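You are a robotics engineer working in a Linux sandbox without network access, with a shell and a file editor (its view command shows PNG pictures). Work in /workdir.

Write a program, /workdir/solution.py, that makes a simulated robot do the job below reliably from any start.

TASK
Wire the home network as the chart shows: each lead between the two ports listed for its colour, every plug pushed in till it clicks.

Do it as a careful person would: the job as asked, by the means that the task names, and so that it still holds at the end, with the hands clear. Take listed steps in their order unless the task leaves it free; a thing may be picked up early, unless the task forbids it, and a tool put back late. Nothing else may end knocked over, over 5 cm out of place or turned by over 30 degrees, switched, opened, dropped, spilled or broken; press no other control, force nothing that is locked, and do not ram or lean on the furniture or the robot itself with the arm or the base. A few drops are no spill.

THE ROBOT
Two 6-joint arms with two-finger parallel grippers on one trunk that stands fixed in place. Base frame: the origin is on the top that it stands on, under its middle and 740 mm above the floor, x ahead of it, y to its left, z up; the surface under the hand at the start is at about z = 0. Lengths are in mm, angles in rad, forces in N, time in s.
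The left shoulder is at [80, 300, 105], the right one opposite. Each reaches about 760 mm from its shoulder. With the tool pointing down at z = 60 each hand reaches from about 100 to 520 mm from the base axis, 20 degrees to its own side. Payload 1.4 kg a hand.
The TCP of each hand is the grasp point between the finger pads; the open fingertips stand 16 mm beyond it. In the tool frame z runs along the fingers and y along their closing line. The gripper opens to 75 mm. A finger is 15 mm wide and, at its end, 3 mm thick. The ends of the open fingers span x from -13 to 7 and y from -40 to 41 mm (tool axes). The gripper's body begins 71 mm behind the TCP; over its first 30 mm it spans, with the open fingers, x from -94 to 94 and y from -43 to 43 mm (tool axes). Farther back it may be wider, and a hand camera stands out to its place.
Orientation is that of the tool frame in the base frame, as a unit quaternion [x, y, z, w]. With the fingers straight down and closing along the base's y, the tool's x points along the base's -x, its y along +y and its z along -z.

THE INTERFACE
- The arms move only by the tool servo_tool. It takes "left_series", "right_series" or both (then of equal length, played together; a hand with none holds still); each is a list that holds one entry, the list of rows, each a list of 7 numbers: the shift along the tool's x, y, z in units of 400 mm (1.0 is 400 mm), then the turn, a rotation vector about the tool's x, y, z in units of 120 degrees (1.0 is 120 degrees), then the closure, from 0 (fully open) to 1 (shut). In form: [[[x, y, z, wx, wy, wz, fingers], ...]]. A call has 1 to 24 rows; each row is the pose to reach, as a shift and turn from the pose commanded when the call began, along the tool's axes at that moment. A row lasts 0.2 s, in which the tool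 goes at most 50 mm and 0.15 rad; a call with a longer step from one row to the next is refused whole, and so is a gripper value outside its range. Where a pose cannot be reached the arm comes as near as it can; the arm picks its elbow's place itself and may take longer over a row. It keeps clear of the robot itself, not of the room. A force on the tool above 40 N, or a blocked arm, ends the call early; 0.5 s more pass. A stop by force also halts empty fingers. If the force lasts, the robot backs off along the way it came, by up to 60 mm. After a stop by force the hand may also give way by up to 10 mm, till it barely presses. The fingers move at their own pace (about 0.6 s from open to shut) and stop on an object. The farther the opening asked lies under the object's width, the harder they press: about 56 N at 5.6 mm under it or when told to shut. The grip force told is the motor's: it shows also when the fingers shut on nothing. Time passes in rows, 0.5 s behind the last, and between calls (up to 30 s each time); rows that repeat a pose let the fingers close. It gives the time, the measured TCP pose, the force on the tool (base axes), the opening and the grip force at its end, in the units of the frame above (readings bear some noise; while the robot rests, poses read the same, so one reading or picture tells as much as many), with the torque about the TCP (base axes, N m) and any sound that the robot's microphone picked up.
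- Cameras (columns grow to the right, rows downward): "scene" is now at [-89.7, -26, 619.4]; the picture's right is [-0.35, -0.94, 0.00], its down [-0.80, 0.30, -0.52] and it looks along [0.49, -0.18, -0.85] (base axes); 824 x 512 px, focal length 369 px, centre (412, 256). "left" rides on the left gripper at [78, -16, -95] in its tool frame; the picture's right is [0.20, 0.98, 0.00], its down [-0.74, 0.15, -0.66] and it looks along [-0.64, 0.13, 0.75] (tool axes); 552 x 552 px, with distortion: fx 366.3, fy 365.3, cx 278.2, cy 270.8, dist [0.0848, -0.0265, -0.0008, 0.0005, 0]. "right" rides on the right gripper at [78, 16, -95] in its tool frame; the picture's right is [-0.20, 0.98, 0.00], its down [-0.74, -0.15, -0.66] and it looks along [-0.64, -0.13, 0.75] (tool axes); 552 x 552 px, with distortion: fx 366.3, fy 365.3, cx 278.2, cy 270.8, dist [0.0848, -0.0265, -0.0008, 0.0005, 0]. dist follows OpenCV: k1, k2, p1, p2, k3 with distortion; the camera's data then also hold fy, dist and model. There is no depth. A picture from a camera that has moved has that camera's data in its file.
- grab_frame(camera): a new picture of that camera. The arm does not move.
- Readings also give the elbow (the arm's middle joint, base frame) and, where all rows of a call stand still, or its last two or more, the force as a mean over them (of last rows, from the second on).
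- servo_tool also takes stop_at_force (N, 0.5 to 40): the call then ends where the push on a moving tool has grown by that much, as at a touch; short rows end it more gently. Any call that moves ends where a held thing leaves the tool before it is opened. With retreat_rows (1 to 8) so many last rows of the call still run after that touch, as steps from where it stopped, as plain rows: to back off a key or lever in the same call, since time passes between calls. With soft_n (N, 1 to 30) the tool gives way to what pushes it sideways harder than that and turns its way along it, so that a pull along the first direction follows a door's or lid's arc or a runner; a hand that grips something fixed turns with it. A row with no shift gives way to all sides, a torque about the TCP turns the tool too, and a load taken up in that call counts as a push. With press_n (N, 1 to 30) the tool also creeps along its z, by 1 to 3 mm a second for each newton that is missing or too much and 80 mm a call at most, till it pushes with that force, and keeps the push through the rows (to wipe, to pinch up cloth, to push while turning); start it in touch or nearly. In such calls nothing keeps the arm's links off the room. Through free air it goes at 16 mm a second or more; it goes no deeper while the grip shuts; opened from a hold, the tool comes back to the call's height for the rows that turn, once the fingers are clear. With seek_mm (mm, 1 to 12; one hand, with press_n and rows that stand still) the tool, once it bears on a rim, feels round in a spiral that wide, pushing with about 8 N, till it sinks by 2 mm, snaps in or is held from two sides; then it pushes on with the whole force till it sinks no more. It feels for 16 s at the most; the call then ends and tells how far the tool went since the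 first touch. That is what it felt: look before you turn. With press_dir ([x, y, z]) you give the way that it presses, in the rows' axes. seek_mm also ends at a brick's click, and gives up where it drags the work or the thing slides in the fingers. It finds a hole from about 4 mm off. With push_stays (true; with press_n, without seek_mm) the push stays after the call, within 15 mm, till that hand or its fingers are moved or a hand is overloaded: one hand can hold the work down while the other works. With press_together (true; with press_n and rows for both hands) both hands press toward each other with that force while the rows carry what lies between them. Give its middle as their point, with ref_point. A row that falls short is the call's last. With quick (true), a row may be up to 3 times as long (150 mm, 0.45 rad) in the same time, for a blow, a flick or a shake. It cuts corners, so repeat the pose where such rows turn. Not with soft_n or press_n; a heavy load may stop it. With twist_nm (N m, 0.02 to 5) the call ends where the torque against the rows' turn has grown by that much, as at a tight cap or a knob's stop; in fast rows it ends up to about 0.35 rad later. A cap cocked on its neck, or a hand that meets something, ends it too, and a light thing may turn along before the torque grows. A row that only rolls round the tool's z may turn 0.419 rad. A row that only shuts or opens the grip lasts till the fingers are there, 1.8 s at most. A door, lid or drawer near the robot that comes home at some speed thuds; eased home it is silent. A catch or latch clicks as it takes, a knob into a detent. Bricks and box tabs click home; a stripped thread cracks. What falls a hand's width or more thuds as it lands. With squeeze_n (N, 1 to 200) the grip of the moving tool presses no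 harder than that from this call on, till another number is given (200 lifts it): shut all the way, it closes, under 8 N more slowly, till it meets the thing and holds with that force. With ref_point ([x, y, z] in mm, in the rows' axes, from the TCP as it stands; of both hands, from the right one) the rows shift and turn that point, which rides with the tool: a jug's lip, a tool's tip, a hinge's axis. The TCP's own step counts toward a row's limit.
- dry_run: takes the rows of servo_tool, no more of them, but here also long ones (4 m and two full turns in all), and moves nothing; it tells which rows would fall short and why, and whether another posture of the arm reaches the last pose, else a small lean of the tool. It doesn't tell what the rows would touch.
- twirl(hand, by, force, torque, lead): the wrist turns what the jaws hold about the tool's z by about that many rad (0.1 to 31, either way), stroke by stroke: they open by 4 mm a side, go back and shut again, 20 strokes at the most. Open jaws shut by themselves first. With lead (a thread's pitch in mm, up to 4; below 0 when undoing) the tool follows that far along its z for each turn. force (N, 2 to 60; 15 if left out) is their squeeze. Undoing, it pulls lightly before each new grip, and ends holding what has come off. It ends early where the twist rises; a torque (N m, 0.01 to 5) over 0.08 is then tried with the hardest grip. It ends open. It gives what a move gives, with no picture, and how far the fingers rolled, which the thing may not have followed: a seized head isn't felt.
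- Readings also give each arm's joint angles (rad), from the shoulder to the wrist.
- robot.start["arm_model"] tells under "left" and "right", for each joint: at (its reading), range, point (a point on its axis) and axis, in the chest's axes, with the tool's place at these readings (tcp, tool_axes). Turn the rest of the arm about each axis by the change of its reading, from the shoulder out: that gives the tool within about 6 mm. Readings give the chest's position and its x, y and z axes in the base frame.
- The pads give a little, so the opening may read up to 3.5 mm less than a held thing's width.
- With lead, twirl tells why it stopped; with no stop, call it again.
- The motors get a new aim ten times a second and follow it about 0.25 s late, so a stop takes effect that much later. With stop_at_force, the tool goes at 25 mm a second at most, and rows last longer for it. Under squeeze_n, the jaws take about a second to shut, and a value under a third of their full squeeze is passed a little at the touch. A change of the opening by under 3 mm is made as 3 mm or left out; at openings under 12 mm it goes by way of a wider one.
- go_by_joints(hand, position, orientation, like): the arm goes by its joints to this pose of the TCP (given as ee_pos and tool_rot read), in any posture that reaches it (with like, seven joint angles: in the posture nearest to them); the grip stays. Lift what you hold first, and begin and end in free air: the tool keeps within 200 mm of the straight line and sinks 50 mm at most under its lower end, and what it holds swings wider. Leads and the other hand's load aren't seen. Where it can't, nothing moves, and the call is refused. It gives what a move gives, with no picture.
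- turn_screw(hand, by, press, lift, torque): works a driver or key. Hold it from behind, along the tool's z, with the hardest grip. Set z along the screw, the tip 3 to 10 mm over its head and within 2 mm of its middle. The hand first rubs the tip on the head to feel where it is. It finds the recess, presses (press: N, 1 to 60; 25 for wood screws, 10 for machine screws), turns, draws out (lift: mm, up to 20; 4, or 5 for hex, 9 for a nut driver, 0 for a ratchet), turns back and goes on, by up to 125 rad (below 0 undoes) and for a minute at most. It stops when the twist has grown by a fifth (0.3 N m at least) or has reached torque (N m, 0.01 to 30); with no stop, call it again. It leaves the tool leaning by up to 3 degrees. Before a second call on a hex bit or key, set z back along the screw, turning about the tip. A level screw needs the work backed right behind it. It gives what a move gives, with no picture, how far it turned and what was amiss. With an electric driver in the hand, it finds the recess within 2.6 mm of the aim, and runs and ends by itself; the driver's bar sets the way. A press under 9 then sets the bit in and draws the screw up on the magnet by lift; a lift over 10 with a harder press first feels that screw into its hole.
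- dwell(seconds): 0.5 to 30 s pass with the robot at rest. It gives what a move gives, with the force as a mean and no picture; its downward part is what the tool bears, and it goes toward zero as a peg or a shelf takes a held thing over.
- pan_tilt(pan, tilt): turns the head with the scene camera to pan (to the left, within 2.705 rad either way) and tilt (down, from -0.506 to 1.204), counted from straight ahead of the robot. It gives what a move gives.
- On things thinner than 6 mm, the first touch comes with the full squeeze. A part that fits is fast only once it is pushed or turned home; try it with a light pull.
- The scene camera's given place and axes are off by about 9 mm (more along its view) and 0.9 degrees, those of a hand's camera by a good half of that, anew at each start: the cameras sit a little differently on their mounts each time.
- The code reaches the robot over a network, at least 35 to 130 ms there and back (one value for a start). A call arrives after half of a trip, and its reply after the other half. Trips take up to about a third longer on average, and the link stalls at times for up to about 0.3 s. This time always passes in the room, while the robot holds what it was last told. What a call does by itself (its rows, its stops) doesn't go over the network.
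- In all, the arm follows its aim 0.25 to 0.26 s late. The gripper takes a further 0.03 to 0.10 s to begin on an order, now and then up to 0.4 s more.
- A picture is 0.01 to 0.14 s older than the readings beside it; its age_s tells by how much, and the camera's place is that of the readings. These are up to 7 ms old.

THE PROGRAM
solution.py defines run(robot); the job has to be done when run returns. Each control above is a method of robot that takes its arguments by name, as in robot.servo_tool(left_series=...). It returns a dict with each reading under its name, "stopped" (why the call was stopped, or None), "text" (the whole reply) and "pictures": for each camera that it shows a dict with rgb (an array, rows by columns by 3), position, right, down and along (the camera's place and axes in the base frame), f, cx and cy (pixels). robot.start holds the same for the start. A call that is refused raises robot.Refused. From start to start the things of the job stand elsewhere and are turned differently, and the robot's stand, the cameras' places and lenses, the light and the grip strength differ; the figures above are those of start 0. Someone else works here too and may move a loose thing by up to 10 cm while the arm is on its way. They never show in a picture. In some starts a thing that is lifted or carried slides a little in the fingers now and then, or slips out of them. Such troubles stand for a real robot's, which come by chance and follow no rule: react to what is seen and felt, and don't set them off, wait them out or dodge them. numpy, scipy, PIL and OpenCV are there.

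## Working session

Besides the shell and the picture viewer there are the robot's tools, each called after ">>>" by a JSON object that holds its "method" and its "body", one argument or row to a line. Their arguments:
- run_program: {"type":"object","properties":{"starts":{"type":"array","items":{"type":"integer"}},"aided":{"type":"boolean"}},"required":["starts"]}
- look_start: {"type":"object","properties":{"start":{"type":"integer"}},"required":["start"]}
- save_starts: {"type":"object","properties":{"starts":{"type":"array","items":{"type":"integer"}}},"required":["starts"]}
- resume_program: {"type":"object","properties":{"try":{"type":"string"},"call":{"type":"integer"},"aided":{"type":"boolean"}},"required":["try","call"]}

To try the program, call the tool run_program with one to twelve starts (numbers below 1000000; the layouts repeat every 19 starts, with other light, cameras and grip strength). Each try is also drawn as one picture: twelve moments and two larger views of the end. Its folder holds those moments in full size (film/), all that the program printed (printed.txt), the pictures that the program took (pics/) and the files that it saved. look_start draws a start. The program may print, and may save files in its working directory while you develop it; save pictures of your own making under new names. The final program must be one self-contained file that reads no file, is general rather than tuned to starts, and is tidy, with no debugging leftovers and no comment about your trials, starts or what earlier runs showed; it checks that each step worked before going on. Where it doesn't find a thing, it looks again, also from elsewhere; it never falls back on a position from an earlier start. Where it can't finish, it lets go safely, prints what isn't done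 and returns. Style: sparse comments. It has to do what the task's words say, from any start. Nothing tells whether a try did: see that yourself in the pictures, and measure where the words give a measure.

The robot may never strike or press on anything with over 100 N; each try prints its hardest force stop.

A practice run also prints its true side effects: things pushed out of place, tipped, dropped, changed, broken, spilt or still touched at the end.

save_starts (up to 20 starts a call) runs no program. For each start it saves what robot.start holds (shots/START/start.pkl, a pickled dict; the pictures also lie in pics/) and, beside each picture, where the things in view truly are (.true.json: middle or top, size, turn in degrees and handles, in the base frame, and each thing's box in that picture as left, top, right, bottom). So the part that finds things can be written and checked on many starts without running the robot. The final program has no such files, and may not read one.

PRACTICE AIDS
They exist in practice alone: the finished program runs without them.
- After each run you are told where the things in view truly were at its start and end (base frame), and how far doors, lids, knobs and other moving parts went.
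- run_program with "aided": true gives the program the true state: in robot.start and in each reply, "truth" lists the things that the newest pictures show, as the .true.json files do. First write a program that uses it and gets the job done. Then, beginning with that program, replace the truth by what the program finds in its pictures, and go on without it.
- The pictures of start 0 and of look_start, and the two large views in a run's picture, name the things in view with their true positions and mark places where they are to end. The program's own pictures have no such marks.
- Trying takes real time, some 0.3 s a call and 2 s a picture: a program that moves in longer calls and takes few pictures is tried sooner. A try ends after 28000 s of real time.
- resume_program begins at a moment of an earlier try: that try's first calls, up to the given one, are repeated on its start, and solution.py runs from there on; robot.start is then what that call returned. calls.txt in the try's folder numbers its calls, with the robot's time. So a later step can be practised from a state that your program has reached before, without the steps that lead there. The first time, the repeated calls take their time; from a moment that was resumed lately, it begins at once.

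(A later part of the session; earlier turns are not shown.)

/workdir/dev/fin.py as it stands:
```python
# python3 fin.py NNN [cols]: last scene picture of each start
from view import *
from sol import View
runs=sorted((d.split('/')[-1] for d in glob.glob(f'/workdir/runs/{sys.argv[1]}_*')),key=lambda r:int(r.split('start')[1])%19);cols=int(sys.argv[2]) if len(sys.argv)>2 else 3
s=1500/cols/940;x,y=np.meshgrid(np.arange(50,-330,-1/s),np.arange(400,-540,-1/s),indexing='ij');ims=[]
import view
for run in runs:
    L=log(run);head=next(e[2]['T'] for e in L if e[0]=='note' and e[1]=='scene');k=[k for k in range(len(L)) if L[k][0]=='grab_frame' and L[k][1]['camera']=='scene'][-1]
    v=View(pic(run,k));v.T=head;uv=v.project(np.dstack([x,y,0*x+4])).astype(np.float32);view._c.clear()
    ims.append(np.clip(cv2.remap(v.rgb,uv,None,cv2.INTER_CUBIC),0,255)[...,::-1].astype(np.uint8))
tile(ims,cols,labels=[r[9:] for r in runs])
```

>>> {"method": "run_program", "body": {
  "starts": [145,147,148,151,154,156,158,160,163,177,179,182]
}}

```text
start 145: the program ran to its end; ended at 1652 s after 953 calls; force stops 0; side effects: none; picture: runs/049_start145/film.png
truly, at the start (base frame, mm): red patch lead middle [266.0, 284.0, 3.0]; red plug middle [364.0, 276.0, 6.0], turned -107.0 degrees; red plug middle [352.0, 238.0, 6.0], turned -107.0 degrees; yellow patch lead middle [360.0, 300.0, 3.0]; yellow plug middle [440.0, 280.0, 6.0], turned -95.0 degrees; yellow plug middle [437.0, 240.0, 6.0], turned -95.0 degrees; green patch lead middle [299.0, -68.0, 3.0]; green plug middle [378.0, 12.0, 6.0], turned -55.0 degrees; green plug middle [401.0, -21.0, 6.0], turned -55.0 degrees; orange patch lead middle [342.0, 211.0, 3.0]; orange plug middle [455.0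, 198.0, 6.0], turned -112.0 degrees; orange plug middle [440.0, 161.0, 6.0], turned -112.0 degrees; blue patch lead middle [310.0, 120.0, 3.0]; blue plug middle [422.0, 108.0, 6.0], turned -107.0 degrees; blue plug middle [410.0, 69.0, 6.0], turned -107.0 degrees; pink patch lead middle [335.0, -197.0, 9.0]
truly, at the end (base frame, mm): red patch lead middle [384.0, 345.0, 16.0]; red plug middle [478.0, 382.0, 28.0], turned -89.0 degrees; red plug middle [478.0, 308.0, 28.0], turned -91.0 degrees; yellow patch lead middle [396.0, 247.0, 21.0]; yellow plug middle [478.0, 202.0, 29.0], turned -90.0 degrees; yellow plug middle [478.0, 271.0, 28.0], turned -88.0 degrees; green patch lead middle [388.0, 19.0, 19.0]; green plug middle [478.0, 140.0, 28.0], turned -88.0 degrees; green plug middle [478.0, -108.0, 28.0], turned -92.0 degrees; orange patch lead middle [378.0, 12.0, 18.0]; orange plug middle [478.0, 110.0, 29.0], turned -91.0 degrees; orange plug middle [478.0, -78.0, 28.0], turned -91.0 degrees; blue patch lead middle [389.0, -48.0, 21.0]; blue plug middle [478.0, 78.0, 28.0], turned -88.0 degrees; blue plug middle [478.0, -171.0, 29.0], turned -90.0 degrees; pink patch lead middle [401.0, -69.0, 24.0]
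plugged 18 cpu 120 clock 1622

start 147: the program ran to its end; ended at 1671 s after 992 calls; force stops 0; side effects: none; picture: runs/049_start147/film.png
truly, at the start (base frame, mm): red patch lead middle [365.0, 255.0, 3.0]; red plug middle [462.0, 235.0, 6.0], turned -113.0 degrees; red plug middle [445.0, 199.0, 6.0], turned -115.0 degrees; yellow patch lead middle [258.0, 287.0, 4.0]; yellow plug middle [340.0, 339.0, 6.0], turned -69.0 degrees; yellow plug middle [353.0, 308.0, 6.0], turned -66.0 degrees; green patch lead middle [317.0, -66.0, 3.0]; green plug middle [421.0, -34.0, 6.0], turned -74.0 degrees; green plug middle [431.0, -73.0, 6.0], turned -74.0 degrees; orange patch lead middle [280.0, 125.0, 4.0]; orange plug middle [394.0, 145.0, 6.0], turned -86.0 degrees; orange plug middle [387.0, 123.0, 6.0], turned -79.0 degrees; blue patch lead middle [282.0, 73.0, 4.0]; blue plug middle [393.0, 69.0, 6.0], turned -102.0 degrees; blue plug middle [389.0, 31.0, 6.0], turned -102.0 degrees; pink patch lead middle [337.0, -262.0, 3.0]
truly, at the end (base frame, mm): red patch lead middle [384.0, 294.0, 16.0]; red plug middle [478.0, 332.0, 28.0], turned -89.0 degrees; red plug middle [478.0, 258.0, 28.0], turned -90.0 degrees; yellow patch lead middle [384.0, 187.0, 18.0]; yellow plug middle [478.0, 222.0, 28.0], turned -90.0 degrees; yellow plug middle [478.0, 152.0, 29.0], turned -90.0 degrees; green patch lead middle [390.0, -31.0, 16.0]; green plug middle [478.0, 90.0, 28.0], turned -88.0 degrees; green plug middle [478.0, -158.0, 28.0], turned -92.0 degrees; orange patch lead middle [401.0, -40.0, 23.0]; orange plug middle [478.0, -128.0, 29.0], turned -91.0 degrees; orange plug middle [478.0, 59.0, 28.0], turned -89.0 degrees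; blue patch lead middle [392.0, -96.0, 22.0]; blue plug middle [477.0, 28.0, 28.0], turned -88.0 degrees; blue plug middle [478.0, -220.0, 28.0], turned -92.0 degrees; pink patch lead middle [389.0, -127.0, 18.0]
plugged 18 cpu 116 clock 1642

start 148: the program ran to its end; ended at 2516 s after 1441 calls; force stops 0; side effects: none; picture: runs/049_start148/film.png
truly, at the start (base frame, mm): red patch lead middle [303.0, 148.0, 3.0]; red plug middle [398.0, 174.0, 6.0], turned -86.0 degrees; red plug middle [400.0, 135.0, 6.0], turned -86.0 degrees; yellow patch lead middle [340.0, 288.0, 3.0]; yellow plug middle [436.0, 307.0, 6.0], turned -90.0 degrees; yellow plug middle [436.0, 267.0, 6.0], turned -90.0 degrees; green patch lead middle [306.0, -95.0, 4.0]; green plug middle [405.0, -46.0, 6.0], turned -79.0 degrees; green plug middle [424.0, -101.0, 7.0], turned -84.0 degrees; orange patch lead middle [281.0, 71.0, 3.0]; orange plug middle [393.0, 96.0, 6.0], turned -86.0 degrees; orange plug middle [391.0, 55.0, 6.0], turned -86.0 degrees; blue patch lead middle [316.0, 45.0, 5.0]; blue plug middle [432.0, 17.0, 6.0], turned -111.0 degrees; blue plug middle [401.0, -21.0, 6.0], turned -113.0 degrees; pink patch lead middle [354.0, -295.0, 3.0]
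truly, at the end (base frame, mm): red patch lead middle [384.0, 245.0, 16.0]; red plug middle [478.0, 282.0, 28.0], turned -90.0 degrees; red plug middle [478.0, 208.0, 28.0], turned -90.0 degrees; yellow patch lead middle [384.0, 137.0, 18.0]; yellow plug middle [478.0, 172.0, 28.0], turned -90.0 degrees; yellow plug middle [478.0, 103.0, 29.0], turned -90.0 degrees; green patch lead middle [402.0, -93.0, 27.0]; green plug middle [478.0, -209.0, 28.0], turned -91.0 degrees; green plug middle [478.0, 40.0, 28.0], turned -89.0 degrees; orange patch lead middle [378.0, -88.0, 25.0]; orange plug middle [478.0, 9.0, 28.0], turned -89.0 degrees; orange plug middle [478.0, -178.0, 28.0], turned -90.0 degrees; blue patch lead middle [404.0, -133.0, 31.0]; blue plug middle [478.0, -270.0, 28.0], turned -92.0 degrees; blue plug middle [478.0, -22.0, 28.0], turned -89.0 degrees; pink patch lead middle [400.0, -175.0, 45.0]
plugged 18 cpu 160 clock 2489

start 151: the program ran to its end; ended at 2275 s after 1354 calls; force stops 0; side effects: none; picture: runs/049_start151/film.png
truly, at the start (base frame, mm): red patch lead middle [253.0, 301.0, 3.0]; red plug middle [346.0, 270.0, 6.0], turned -121.0 degrees; red plug middle [325.0, 235.0, 6.0], turned -121.0 degrees; yellow patch lead middle [365.0, 295.0, 3.0]; yellow plug middle [451.0, 308.0, 6.0], turned -75.0 degrees; yellow plug middle [462.0, 269.0, 6.0], turned -75.0 degrees; green patch lead middle [311.0, 14.0, 3.0]; green plug middle [421.0, 41.0, 6.0], turned -87.0 degrees; green plug middle [423.0, 1.0, 6.0], turned -87.0 degrees; orange patch lead middle [327.0, 133.0, 4.0]; orange plug middle [420.0, 207.0, 6.0], turned -59.0 degrees; orange plug middle [430.0, 163.0, 6.0], turned -58.0 degrees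; blue patch lead middle [279.0, 102.0, 3.0]; blue plug middle [393.0, 116.0, 6.0], turned -92.0 degrees; blue plug middle [385.0, 60.0, 6.0], turned -101.0 degrees; pink patch lead middle [272.0, -173.0, 3.0]
truly, at the end (base frame, mm): red patch lead middle [390.0, 345.0, 16.0]; red plug middle [478.0, 309.0, 28.0], turned -92.0 degrees; red plug middle [477.0, 381.0, 28.0], turned -88.0 degrees; yellow patch lead middle [389.0, 259.0, 18.0]; yellow plug middle [478.0, 272.0, 28.0], turned -89.0 degrees; yellow plug middle [478.0, 202.0, 29.0], turned -90.0 degrees; green patch lead middle [390.0, 17.0, 16.0]; green plug middle [478.0, 140.0, 28.0], turned -89.0 degrees; green plug middle [478.0, -108.0, 28.0], turned -92.0 degrees; orange patch lead middle [416.0, 28.0, 28.0]; orange plug middle [478.0, 109.0, 28.0], turned -90.0 degrees; orange plug middle [478.0, -78.0, 29.0], turned -90.0 degrees; blue patch lead middle [394.0, -39.0, 20.0]; blue plug middle [478.0, -170.0, 28.0], turned -92.0 degrees; blue plug middle [478.0, 78.0, 28.0], turned -88.0 degrees; pink patch lead middle [409.0, -78.0, 26.0]
plugged 18 cpu 181 clock 2247

start 154: the program ran to its end; ended at 1665 s after 993 calls; force stops 1, the hardest at 40 N; side effects: none; picture: runs/049_start154/film.png
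truly, at the start (base frame, mm): red patch lead middle [260.0, 237.0, 5.0]; red plug middle [348.0, 284.0, 6.0], turned -73.0 degrees; red plug middle [357.0, 244.0, 6.0], turned -74.0 degrees; yellow patch lead middle [190.0, 345.0, 3.0]; yellow plug middle [288.0, 353.0, 6.0], turned -97.0 degrees; yellow plug middle [283.0, 313.0, 6.0], turned -97.0 degrees; green patch lead middle [214.0, 1.0, 3.0]; green plug middle [323.0, 31.0, 6.0], turned -86.0 degrees; green plug middle [325.0, -15.0, 6.0], turned -87.0 degrees; orange patch lead middle [246.0, 184.0, 5.0]; orange plug middle [356.0, 201.0, 6.0], turned -92.0 degrees; orange plug middle [358.0, 160.0, 6.0], turned -91.0 degrees; blue patch lead middle [290.0, 38.0, 4.0]; blue plug middle [408.0, 34.0, 6.0], turned -100.0 degrees; blue plug middle [387.0, -11.0, 6.0], turned -102.0 degrees; pink patch lead middle [200.0, -230.0, 3.0]
truly, at the end (base frame, mm): red patch lead middle [335.0, 342.0, 17.0]; red plug middle [428.0, 383.0, 28.0], turned -92.0 degrees; red plug middle [428.0, 308.0, 28.0], turned -90.0 degrees; yellow patch lead middle [333.0, 238.0, 17.0]; yellow plug middle [427.0, 272.0, 28.0], turned -90.0 degrees; yellow plug middle [428.0, 203.0, 28.0], turned -91.0 degrees; green patch lead middle [339.0, 15.0, 17.0]; green plug middle [427.0, 140.0, 29.0], turned -88.0 degrees; green plug middle [428.0, -108.0, 28.0], turned -92.0 degrees; orange patch lead middle [338.0, 40.0, 27.0]; orange plug middle [428.0, 110.0, 28.0], turned -92.0 degrees; orange plug middle [428.0, -77.0, 28.0], turned -92.0 degrees; blue patch lead middle [362.0, -59.0, 31.0]; blue plug middle [427.0, -170.0, 28.0], turned -93.0 degrees; blue plug middle [415.0, 39.0, 10.0], turned -86.0 degrees; pink patch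 lead middle [338.0, -78.0, 18.0]
plugged 18 cpu 117 clock 1637

start 156: the program ran to its end; ended at 1968 s after 1126 calls; force stops 0; side effects: none; picture: runs/049_start156/film.png
truly, at the start (base frame, mm): red patch lead middle [186.0, 360.0, 3.0]; red plug middle [283.0, 345.0, 6.0], turned -111.0 degrees; red plug middle [269.0, 308.0, 6.0], turned -111.0 degrees; yellow patch lead middle [278.0, 477.0, 5.0]; yellow plug middle [363.0, 444.0, 6.0], turned -123.0 degrees; yellow plug middle [341.0, 411.0, 6.0], turned -123.0 degrees; green patch lead middle [182.0, 17.0, 3.0]; green plug middle [274.0, 82.0, 6.0], turned -65.0 degrees; green plug middle [291.0, 46.0, 6.0], turned -65.0 degrees; orange patch lead middle [237.0, 214.0, 3.0]; orange plug middle [344.0, 250.0, 6.0], turned -82.0 degrees; orange plug middle [350.0, 211.0, 6.0], turned -82.0 degrees; blue patch lead middle [231.0, 145.0, 3.0]; blue plug middle [339.0, 175.0, 6.0], turned -85.0 degrees; blue plug middle [343.0, 135.0, 6.0], turned -85.0 degrees; pink patch lead middle [242.0, -160.0, 3.0]
truly, at the end (base frame, mm): red patch lead middle [284.0, 396.0, 17.0]; red plug middle [378.0, 432.0, 28.0], turned -90.0 degrees; red plug middle [378.0, 358.0, 28.0], turned -91.0 degrees; yellow patch lead middle [288.0, 289.0, 20.0]; yellow plug middle [378.0, 322.0, 28.0], turned -89.0 degrees; yellow plug middle [378.0, 253.0, 28.0], turned -90.0 degrees; green patch lead middle [289.0, 66.0, 17.0]; green plug middle [378.0, 190.0, 28.0], turned -88.0 degrees; green plug middle [378.0, -58.0, 28.0], turned -92.0 degrees; orange patch lead middle [277.0, 62.0, 20.0]; orange plug middle [378.0, 159.0, 28.0], turned -89.0 degrees; orange plug middle [378.0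, -28.0, 29.0], turned -91.0 degrees; blue patch lead middle [287.0, 1.0, 22.0]; blue plug middle [378.0, 128.0, 28.0], turned -88.0 degrees; blue plug middle [378.0, -120.0, 28.0], turned -92.0 degrees; pink patch lead middle [288.0, -27.0, 18.0]
plugged 18 cpu 152 clock 1938

start 158: the program ran to its end; ended at 1686 s after 1018 calls; force stops 0; side effects: none; picture: runs/049_start158/film.png
truly, at the start (base frame, mm): red patch lead middle [304.0, 293.0, 3.0]; red plug middle [395.0, 330.0, 6.0], turned -80.0 degrees; red plug middle [402.0, 290.0, 6.0], turned -80.0 degrees; yellow patch lead middle [303.0, 430.0, 3.0]; yellow plug middle [400.0, 444.0, 6.0], turned -70.0 degrees; green patch lead middle [285.0, 83.0, 3.0]; green plug middle [398.0, 85.0, 6.0], turned -99.0 degrees; green plug middle [392.0, 46.0, 6.0], turned -99.0 degrees; orange patch lead middle [237.0, 211.0, 3.0]; orange plug middle [343.0, 250.0, 6.0], turned -80.0 degrees; orange plug middle [350.0, 211.0, 6.0], turned -80.0 degrees; blue patch lead middle [211.0, 142.0, 3.0]; blue plug middle [323.0, 152.0, 6.0], turned -93.0 degrees; blue plug middle [320.0, 113.0, 6.0], turned -99.0 degrees; pink patch lead middle [266.0, -83.0, 3.0]; pink plug middle [378.0, -89.0, 6.0], turned -103.0 degrees
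truly, at the end (base frame, mm): red patch lead middle [334.0, 394.0, 16.0]; red plug middle [428.0, 432.0, 28.0], turned -89.0 degrees; red plug middle [428.0, 358.0, 28.0], turned -90.0 degrees; yellow patch lead middle [333.0, 287.0, 16.0]; yellow plug middle [428.0, 322.0, 28.0], turned -90.0 degrees; yellow plug middle [428.0, 252.0, 28.0], turned -90.0 degrees; green patch lead middle [339.0, 64.0, 17.0]; green plug middle [428.0, 190.0, 28.0], turned -88.0 degrees; green plug middle [428.0, -58.0, 28.0], turned -92.0 degrees; orange patch lead middle [327.0, 66.0, 20.0]; orange plug middle [428.0, 160.0, 28.0], turned -90.0 degrees; orange plug middle [428.0, -28.0, 28.0], turned -92.0 degrees; blue patch lead middle [338.0, 9.0, 21.0]; blue plug middle [428.0, 128.0, 28.0], turned -89.0 degrees; blue plug middle [428.0, -120.0, 28.0], turned -92.0 degrees; pink patch lead middle [339.0, -29.0, 19.0]
plugged 18 cpu 139 clock 1658

start 160: the program ran to its end; ended at 1730 s after 1003 calls; force stops 1, the hardest at 40 N; side effects: none; picture: runs/049_start160/film.png
truly, at the start (base frame, mm): red patch lead middle [339.0, 275.0, 3.0]; red plug middle [435.0, 295.0, 6.0], turned -90.0 degrees; red plug middle [435.0, 255.0, 6.0], turned -90.0 degrees; yellow patch lead middle [366.0, 334.0, 3.0]; yellow plug middle [456.0, 373.0, 6.0], turned -79.0 degrees; yellow plug middle [464.0, 334.0, 6.0], turned -79.0 degrees; green patch lead middle [274.0, 51.0, 6.0]; green plug middle [378.0, 14.0, 6.0], turned -121.0 degrees; green plug middle [362.0, -23.0, 6.0], turned -121.0 degrees; orange patch lead middle [299.0, 117.0, 15.0]; orange plug middle [386.0, 187.0, 8.0], turned -141.0 degrees; orange plug middle [400.0, 161.0, 7.0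], turned -154.0 degrees; blue patch lead middle [352.0, 104.0, 3.0]; blue plug middle [461.0, 76.0, 6.0], turned -114.0 degrees; blue plug middle [444.0, 40.0, 6.0], turned -114.0 degrees; pink patch lead middle [335.0, -270.0, 5.0]
truly, at the end (base frame, mm): red patch lead middle [384.0, 345.0, 18.0]; red plug middle [478.0, 382.0, 28.0], turned -90.0 degrees; red plug middle [478.0, 308.0, 29.0], turned -90.0 degrees; yellow patch lead middle [384.0, 237.0, 17.0]; yellow plug middle [478.0, 272.0, 28.0], turned -90.0 degrees; yellow plug middle [478.0, 203.0, 29.0], turned -90.0 degrees; green patch lead middle [395.0, 8.0, 16.0]; green plug middle [478.0, 140.0, 28.0], turned -88.0 degrees; green plug middle [478.0, -108.0, 28.0], turned -92.0 degrees; orange patch lead middle [391.0, 17.0, 25.0]; orange plug middle [478.0, 109.0, 28.0], turned -89.0 degrees; orange plug middle [478.0, -78.0, 28.0], turned -91.0 degrees; blue patch lead middle [389.0, -47.0, 21.0]; blue plug middle [478.0, 78.0, 28.0], turned -89.0 degrees; blue plug middle [478.0, -170.0, 28.0], turned -92.0 degrees; pink patch lead middle [389.0, -78.0, 19.0]
plugged 18 cpu 123 clock 1701

start 163: the program ran to its end; ended at 2271 s after 1301 calls; force stops 0; side effects: none; picture: runs/049_start163/film.png
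truly, at the start (base frame, mm): red patch lead middle [300.0, 281.0, 3.0]; red plug middle [398.0, 278.0, 6.0], turned -104.0 degrees; red plug middle [388.0, 239.0, 6.0], turned -103.0 degrees; yellow patch lead middle [233.0, 302.0, 5.0]; yellow plug middle [315.0, 362.0, 6.0], turned -64.0 degrees; yellow plug middle [330.0, 309.0, 8.0], turned -71.0 degrees; green patch lead middle [256.0, -13.0, 4.0]; green plug middle [358.0, 35.0, 7.0], turned -75.0 degrees; green plug middle [369.0, -4.0, 6.0], turned -75.0 degrees; orange patch lead middle [298.0, 184.0, 3.0]; orange plug middle [411.0, 189.0, 6.0], turned -98.0 degrees; orange plug middle [405.0, 149.0, 6.0], turned -98.0 degrees; blue patch lead middle [350.0, 29.0, 3.0]; blue plug middle [453.0, 75.0, 6.0], turned -76.0 degrees; blue plug middle [463.0, 36.0, 6.0], turned -76.0 degrees; pink patch lead middle [315.0, -207.0, 3.0]
truly, at the end (base frame, mm): red patch lead middle [384.0, 344.0, 16.0]; red plug middle [478.0, 382.0, 28.0], turned -90.0 degrees; red plug middle [478.0, 308.0, 28.0], turned -90.0 degrees; yellow patch lead middle [384.0, 237.0, 17.0]; yellow plug middle [478.0, 272.0, 28.0], turned -90.0 degrees; yellow plug middle [478.0, 203.0, 29.0], turned -90.0 degrees; green patch lead middle [401.0, 33.0, 39.0]; green plug middle [477.0, 140.0, 28.0], turned -88.0 degrees; green plug middle [478.0, -108.0, 28.0], turned -92.0 degrees; orange patch lead middle [377.0, 15.0, 25.0]; orange plug middle [478.0, 110.0, 28.0], turned -91.0 degrees; orange plug middle [478.0, -78.0, 28.0], turned -91.0 degrees; blue patch lead middle [421.0, -37.0, 29.0]; blue plug middle [478.0, -170.0, 28.0], turned -92.0 degrees; blue plug middle [478.0, 78.0, 28.0], turned -89.0 degrees; pink patch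 lead middle [400.0, -78.0, 24.0]
plugged 18 cpu 159 clock 2241

start 177: the program ran to its end; ended at 1770 s after 1021 calls; force stops 0; side effects: none; picture: runs/049_start177/film.png
truly, at the start (base frame, mm): red patch lead middle [304.0, 293.0, 3.0]; red plug middle [395.0, 330.0, 6.0], turned -80.0 degrees; red plug middle [402.0, 290.0, 6.0], turned -80.0 degrees; yellow patch lead middle [303.0, 430.0, 3.0]; yellow plug middle [400.0, 444.0, 6.0], turned -70.0 degrees; green patch lead middle [285.0, 83.0, 3.0]; green plug middle [398.0, 85.0, 6.0], turned -99.0 degrees; green plug middle [392.0, 46.0, 6.0], turned -99.0 degrees; orange patch lead middle [237.0, 211.0, 3.0]; orange plug middle [343.0, 250.0, 6.0], turned -80.0 degrees; orange plug middle [350.0, 211.0, 6.0], turned -80.0 degrees; blue patch lead middle [211.0, 142.0, 3.0]; blue plug middle [323.0, 152.0, 6.0], turned -93.0 degrees; blue plug middle [320.0, 113.0, 6.0], turned -99.0 degrees; pink patch lead middle [266.0, -83.0, 3.0]; pink plug middle [378.0, -89.0, 6.0], turned -103.0 degrees
truly, at the end (base frame, mm): red patch lead middle [334.0, 395.0, 18.0]; red plug middle [428.0, 432.0, 28.0], turned -89.0 degrees; red plug middle [428.0, 358.0, 29.0], turned -90.0 degrees; yellow patch lead middle [333.0, 287.0, 17.0]; yellow plug middle [427.0, 322.0, 28.0], turned -90.0 degrees; yellow plug middle [428.0, 253.0, 28.0], turned -91.0 degrees; green patch lead middle [339.0, 66.0, 17.0]; green plug middle [428.0, 190.0, 28.0], turned -89.0 degrees; green plug middle [428.0, -58.0, 28.0], turned -92.0 degrees; orange patch lead middle [327.0, 66.0, 20.0]; orange plug middle [428.0, 159.0, 29.0], turned -90.0 degrees; orange plug middle [428.0, -27.0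, 28.0], turned -92.0 degrees; blue patch lead middle [340.0, 4.0, 21.0]; blue plug middle [428.0, 128.0, 28.0], turned -89.0 degrees; blue plug middle [428.0, -120.0, 28.0], turned -92.0 degrees; pink patch lead middle [339.0, -26.0, 17.0]
plugged 18 cpu 127 clock 1739

start 179: the program ran to its end; ended at 1495 s after 866 calls; force stops 0; side effects: none; picture: runs/049_start179/film.png
truly, at the start (base frame, mm): red patch lead middle [339.0, 275.0, 3.0]; red plug middle [435.0, 295.0, 6.0], turned -90.0 degrees; red plug middle [435.0, 255.0, 6.0], turned -90.0 degrees; yellow patch lead middle [366.0, 334.0, 3.0]; yellow plug middle [456.0, 373.0, 6.0], turned -79.0 degrees; yellow plug middle [464.0, 334.0, 6.0], turned -79.0 degrees; green patch lead middle [274.0, 51.0, 6.0]; green plug middle [378.0, 14.0, 6.0], turned -121.0 degrees; green plug middle [362.0, -23.0, 6.0], turned -121.0 degrees; orange patch lead middle [299.0, 117.0, 15.0]; orange plug middle [386.0, 187.0, 8.0], turned -141.0 degrees; orange plug middle [400.0, 161.0, 7.0], turned -154.0 degrees; blue patch lead middle [352.0, 104.0, 3.0]; blue plug middle [461.0, 76.0, 6.0], turned -114.0 degrees; blue plug middle [444.0, 40.0, 6.0], turned -114.0 degrees; pink patch lead middle [335.0, -270.0, 5.0]
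truly, at the end (base frame, mm): red patch lead middle [384.0, 344.0, 18.0]; red plug middle [478.0, 382.0, 28.0], turned -89.0 degrees; red plug middle [478.0, 308.0, 29.0], turned -90.0 degrees; yellow patch lead middle [383.0, 237.0, 18.0]; yellow plug middle [477.0, 272.0, 28.0], turned -90.0 degrees; yellow plug middle [478.0, 202.0, 29.0], turned -90.0 degrees; green patch lead middle [399.0, 6.0, 19.0]; green plug middle [478.0, 140.0, 28.0], turned -88.0 degrees; green plug middle [478.0, -108.0, 28.0], turned -92.0 degrees; orange patch lead middle [392.0, 13.0, 24.0]; orange plug middle [478.0, 109.0, 29.0], turned -90.0 degrees; orange plug middle [478.0, -77.0, 28.0], turned -92.0 degrees; blue patch lead middle [390.0, -49.0, 21.0]; blue plug middle [478.0, 78.0, 28.0], turned -88.0 degrees; blue plug middle [478.0, -170.0, 28.0], turned -92.0 degrees; pink patch lead middle [389.0, -77.0, 18.0]
plugged 18 cpu 118 clock 1462

start 182: the program ran to its end; ended at 1998 s after 1147 calls; force stops 0; side effects: none; picture: runs/049_start182/film.png
truly, at the start (base frame, mm): red patch lead middle [300.0, 281.0, 3.0]; red plug middle [398.0, 278.0, 6.0], turned -104.0 degrees; red plug middle [388.0, 239.0, 6.0], turned -103.0 degrees; yellow patch lead middle [233.0, 302.0, 5.0]; yellow plug middle [315.0, 362.0, 6.0], turned -64.0 degrees; yellow plug middle [330.0, 309.0, 8.0], turned -71.0 degrees; green patch lead middle [256.0, -13.0, 4.0]; green plug middle [358.0, 35.0, 7.0], turned -75.0 degrees; green plug middle [369.0, -4.0, 6.0], turned -75.0 degrees; orange patch lead middle [298.0, 184.0, 3.0]; orange plug middle [411.0, 189.0, 6.0], turned -98.0 degrees; orange plug middle [405.0, 149.0, 6.0], turned -98.0 degrees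; blue patch lead middle [350.0, 29.0, 3.0]; blue plug middle [453.0, 75.0, 6.0], turned -76.0 degrees; blue plug middle [463.0, 36.0, 6.0], turned -76.0 degrees; pink patch lead middle [315.0, -207.0, 3.0]
truly, at the end (base frame, mm): red patch lead middle [384.0, 344.0, 17.0]; red plug middle [478.0, 382.0, 28.0], turned -89.0 degrees; red plug middle [478.0, 308.0, 28.0], turned -90.0 degrees; yellow patch lead middle [384.0, 237.0, 17.0]; yellow plug middle [478.0, 272.0, 28.0], turned -90.0 degrees; yellow plug middle [478.0, 202.0, 29.0], turned -90.0 degrees; green patch lead middle [393.0, 26.0, 23.0]; green plug middle [477.0, 140.0, 28.0], turned -89.0 degrees; green plug middle [478.0, -108.0, 28.0], turned -92.0 degrees; orange patch lead middle [377.0, 17.0, 23.0]; orange plug middle [478.0, 109.0, 29.0], turned -90.0 degrees; orange plug middle [478.0, -77.0, 28.0], turned -92.0 degrees; blue patch lead middle [416.0, -40.0, 24.0]; blue plug middle [478.0, -170.0, 28.0], turned -92.0 degrees; blue plug middle [478.0, 78.0, 28.0], turned -89.0 degrees; pink patch lead middle [398.0, -78.0, 20.0]
plugged 18 cpu 151 clock 1970
```

```bash
cd /workdir; python3 dev/su.py 049_start154 0 80 | cut -c1-300 | tail -12; grep -h "STOP" runs/049_start154/trace.txt runs/049_start160/trace.txt | cut -c1-200; grep -h play_in runs/049_*/trace.txt | awk '{printf "%s%s:%s ",$5,$6,$8}'; cd dev; python3 fin.py 049 3
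```

```text
1191 orange L <-7 12 5|28 -1> !!fingers:no room for fing
1199 orange R <-7 12 5|28 -1> !!fingers:no room for fing
1207 orange FETCH <-7 12 5|28 -1> w6.8@7 lay<-156 44 6|70 0> (pop)
1241 orange L <-137 31 5|70 -2> h-22 at12 w13.7 STATION<-185 -155 110|-90 -30> SPIN00 w10.9 w13.3 STUDY l3.5 l3.9 > sw4,,..*
ok 1333 yel>lay yel>lay
1417 red L <-194 83 7|93 -0> light h-25 at-1 room2.9 w13.7 LEAN<-100 220 6|0 0> BEAR13.8 held<32 0 13|-0 -12> > moLAN,,.,,.,...,, push*
1597 red L <-5 39 6|-15 -0> !!fingers:no room for fing
1614 red L <-5 39 6|-15 -0> h22 !!fingers:no room for fing
1630 red FETCH <-5 39 6|-15 -0> w4.0 lay<-164 160 6|-85 0>
1667 red L <-143 142 7|-35 -2> light at12 l0.7 w17.2 BEAR17.2 w14.2@11 l0.6 LEAN<-72 136 6|-55 0> BEAR13.8 held<23 0 3|-0 3> > fiWAN,,.,...,, push*
1754 yellow L <-114 186 7|13 -1> w13.7 > fiLAN,*
ok 1811 yel>sw1
1179 1030     play -> False STOP stopped in row 5 (left hand): the force on the tool passed its limit at 40 N (the readings are from after the stop); the commanded pose is now the mea
 897  790     play -> False STOP stopped in row 16 (right hand): the force on the tool passed its limit at 40 N (the readings are from after the stop); the commanded pose is now the m
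1517 1357     play -> False STOP stopped in row 6 (left hand): the held thing left the tool; the commanded pose is now the measured one
switch3:-0.07 serverUSB:-0.08 panelD:-0.09 serverUSB:-0.07 serverLAN:-0.28 serverLAN:-0.00 firewallWAN:-0.08 serverUSB:-0.07 serverLAN:-0.12 switch4:1.23 modemLAN:-0.45 firewallWAN:-0.12 panelE:-0.31 panelA:2.48 serverLAN:-0.18 switch5:0.02 panelE:-0.10 thearm:stopped serverLAN:-0.11 serverUSB:0.03 panelB:-0.11 backupUSB:1.21 switch4:-0.05 switch3:-0.07 serverUSB:-0.20 serverLAN:-0.03 switch4:-0.08 
```

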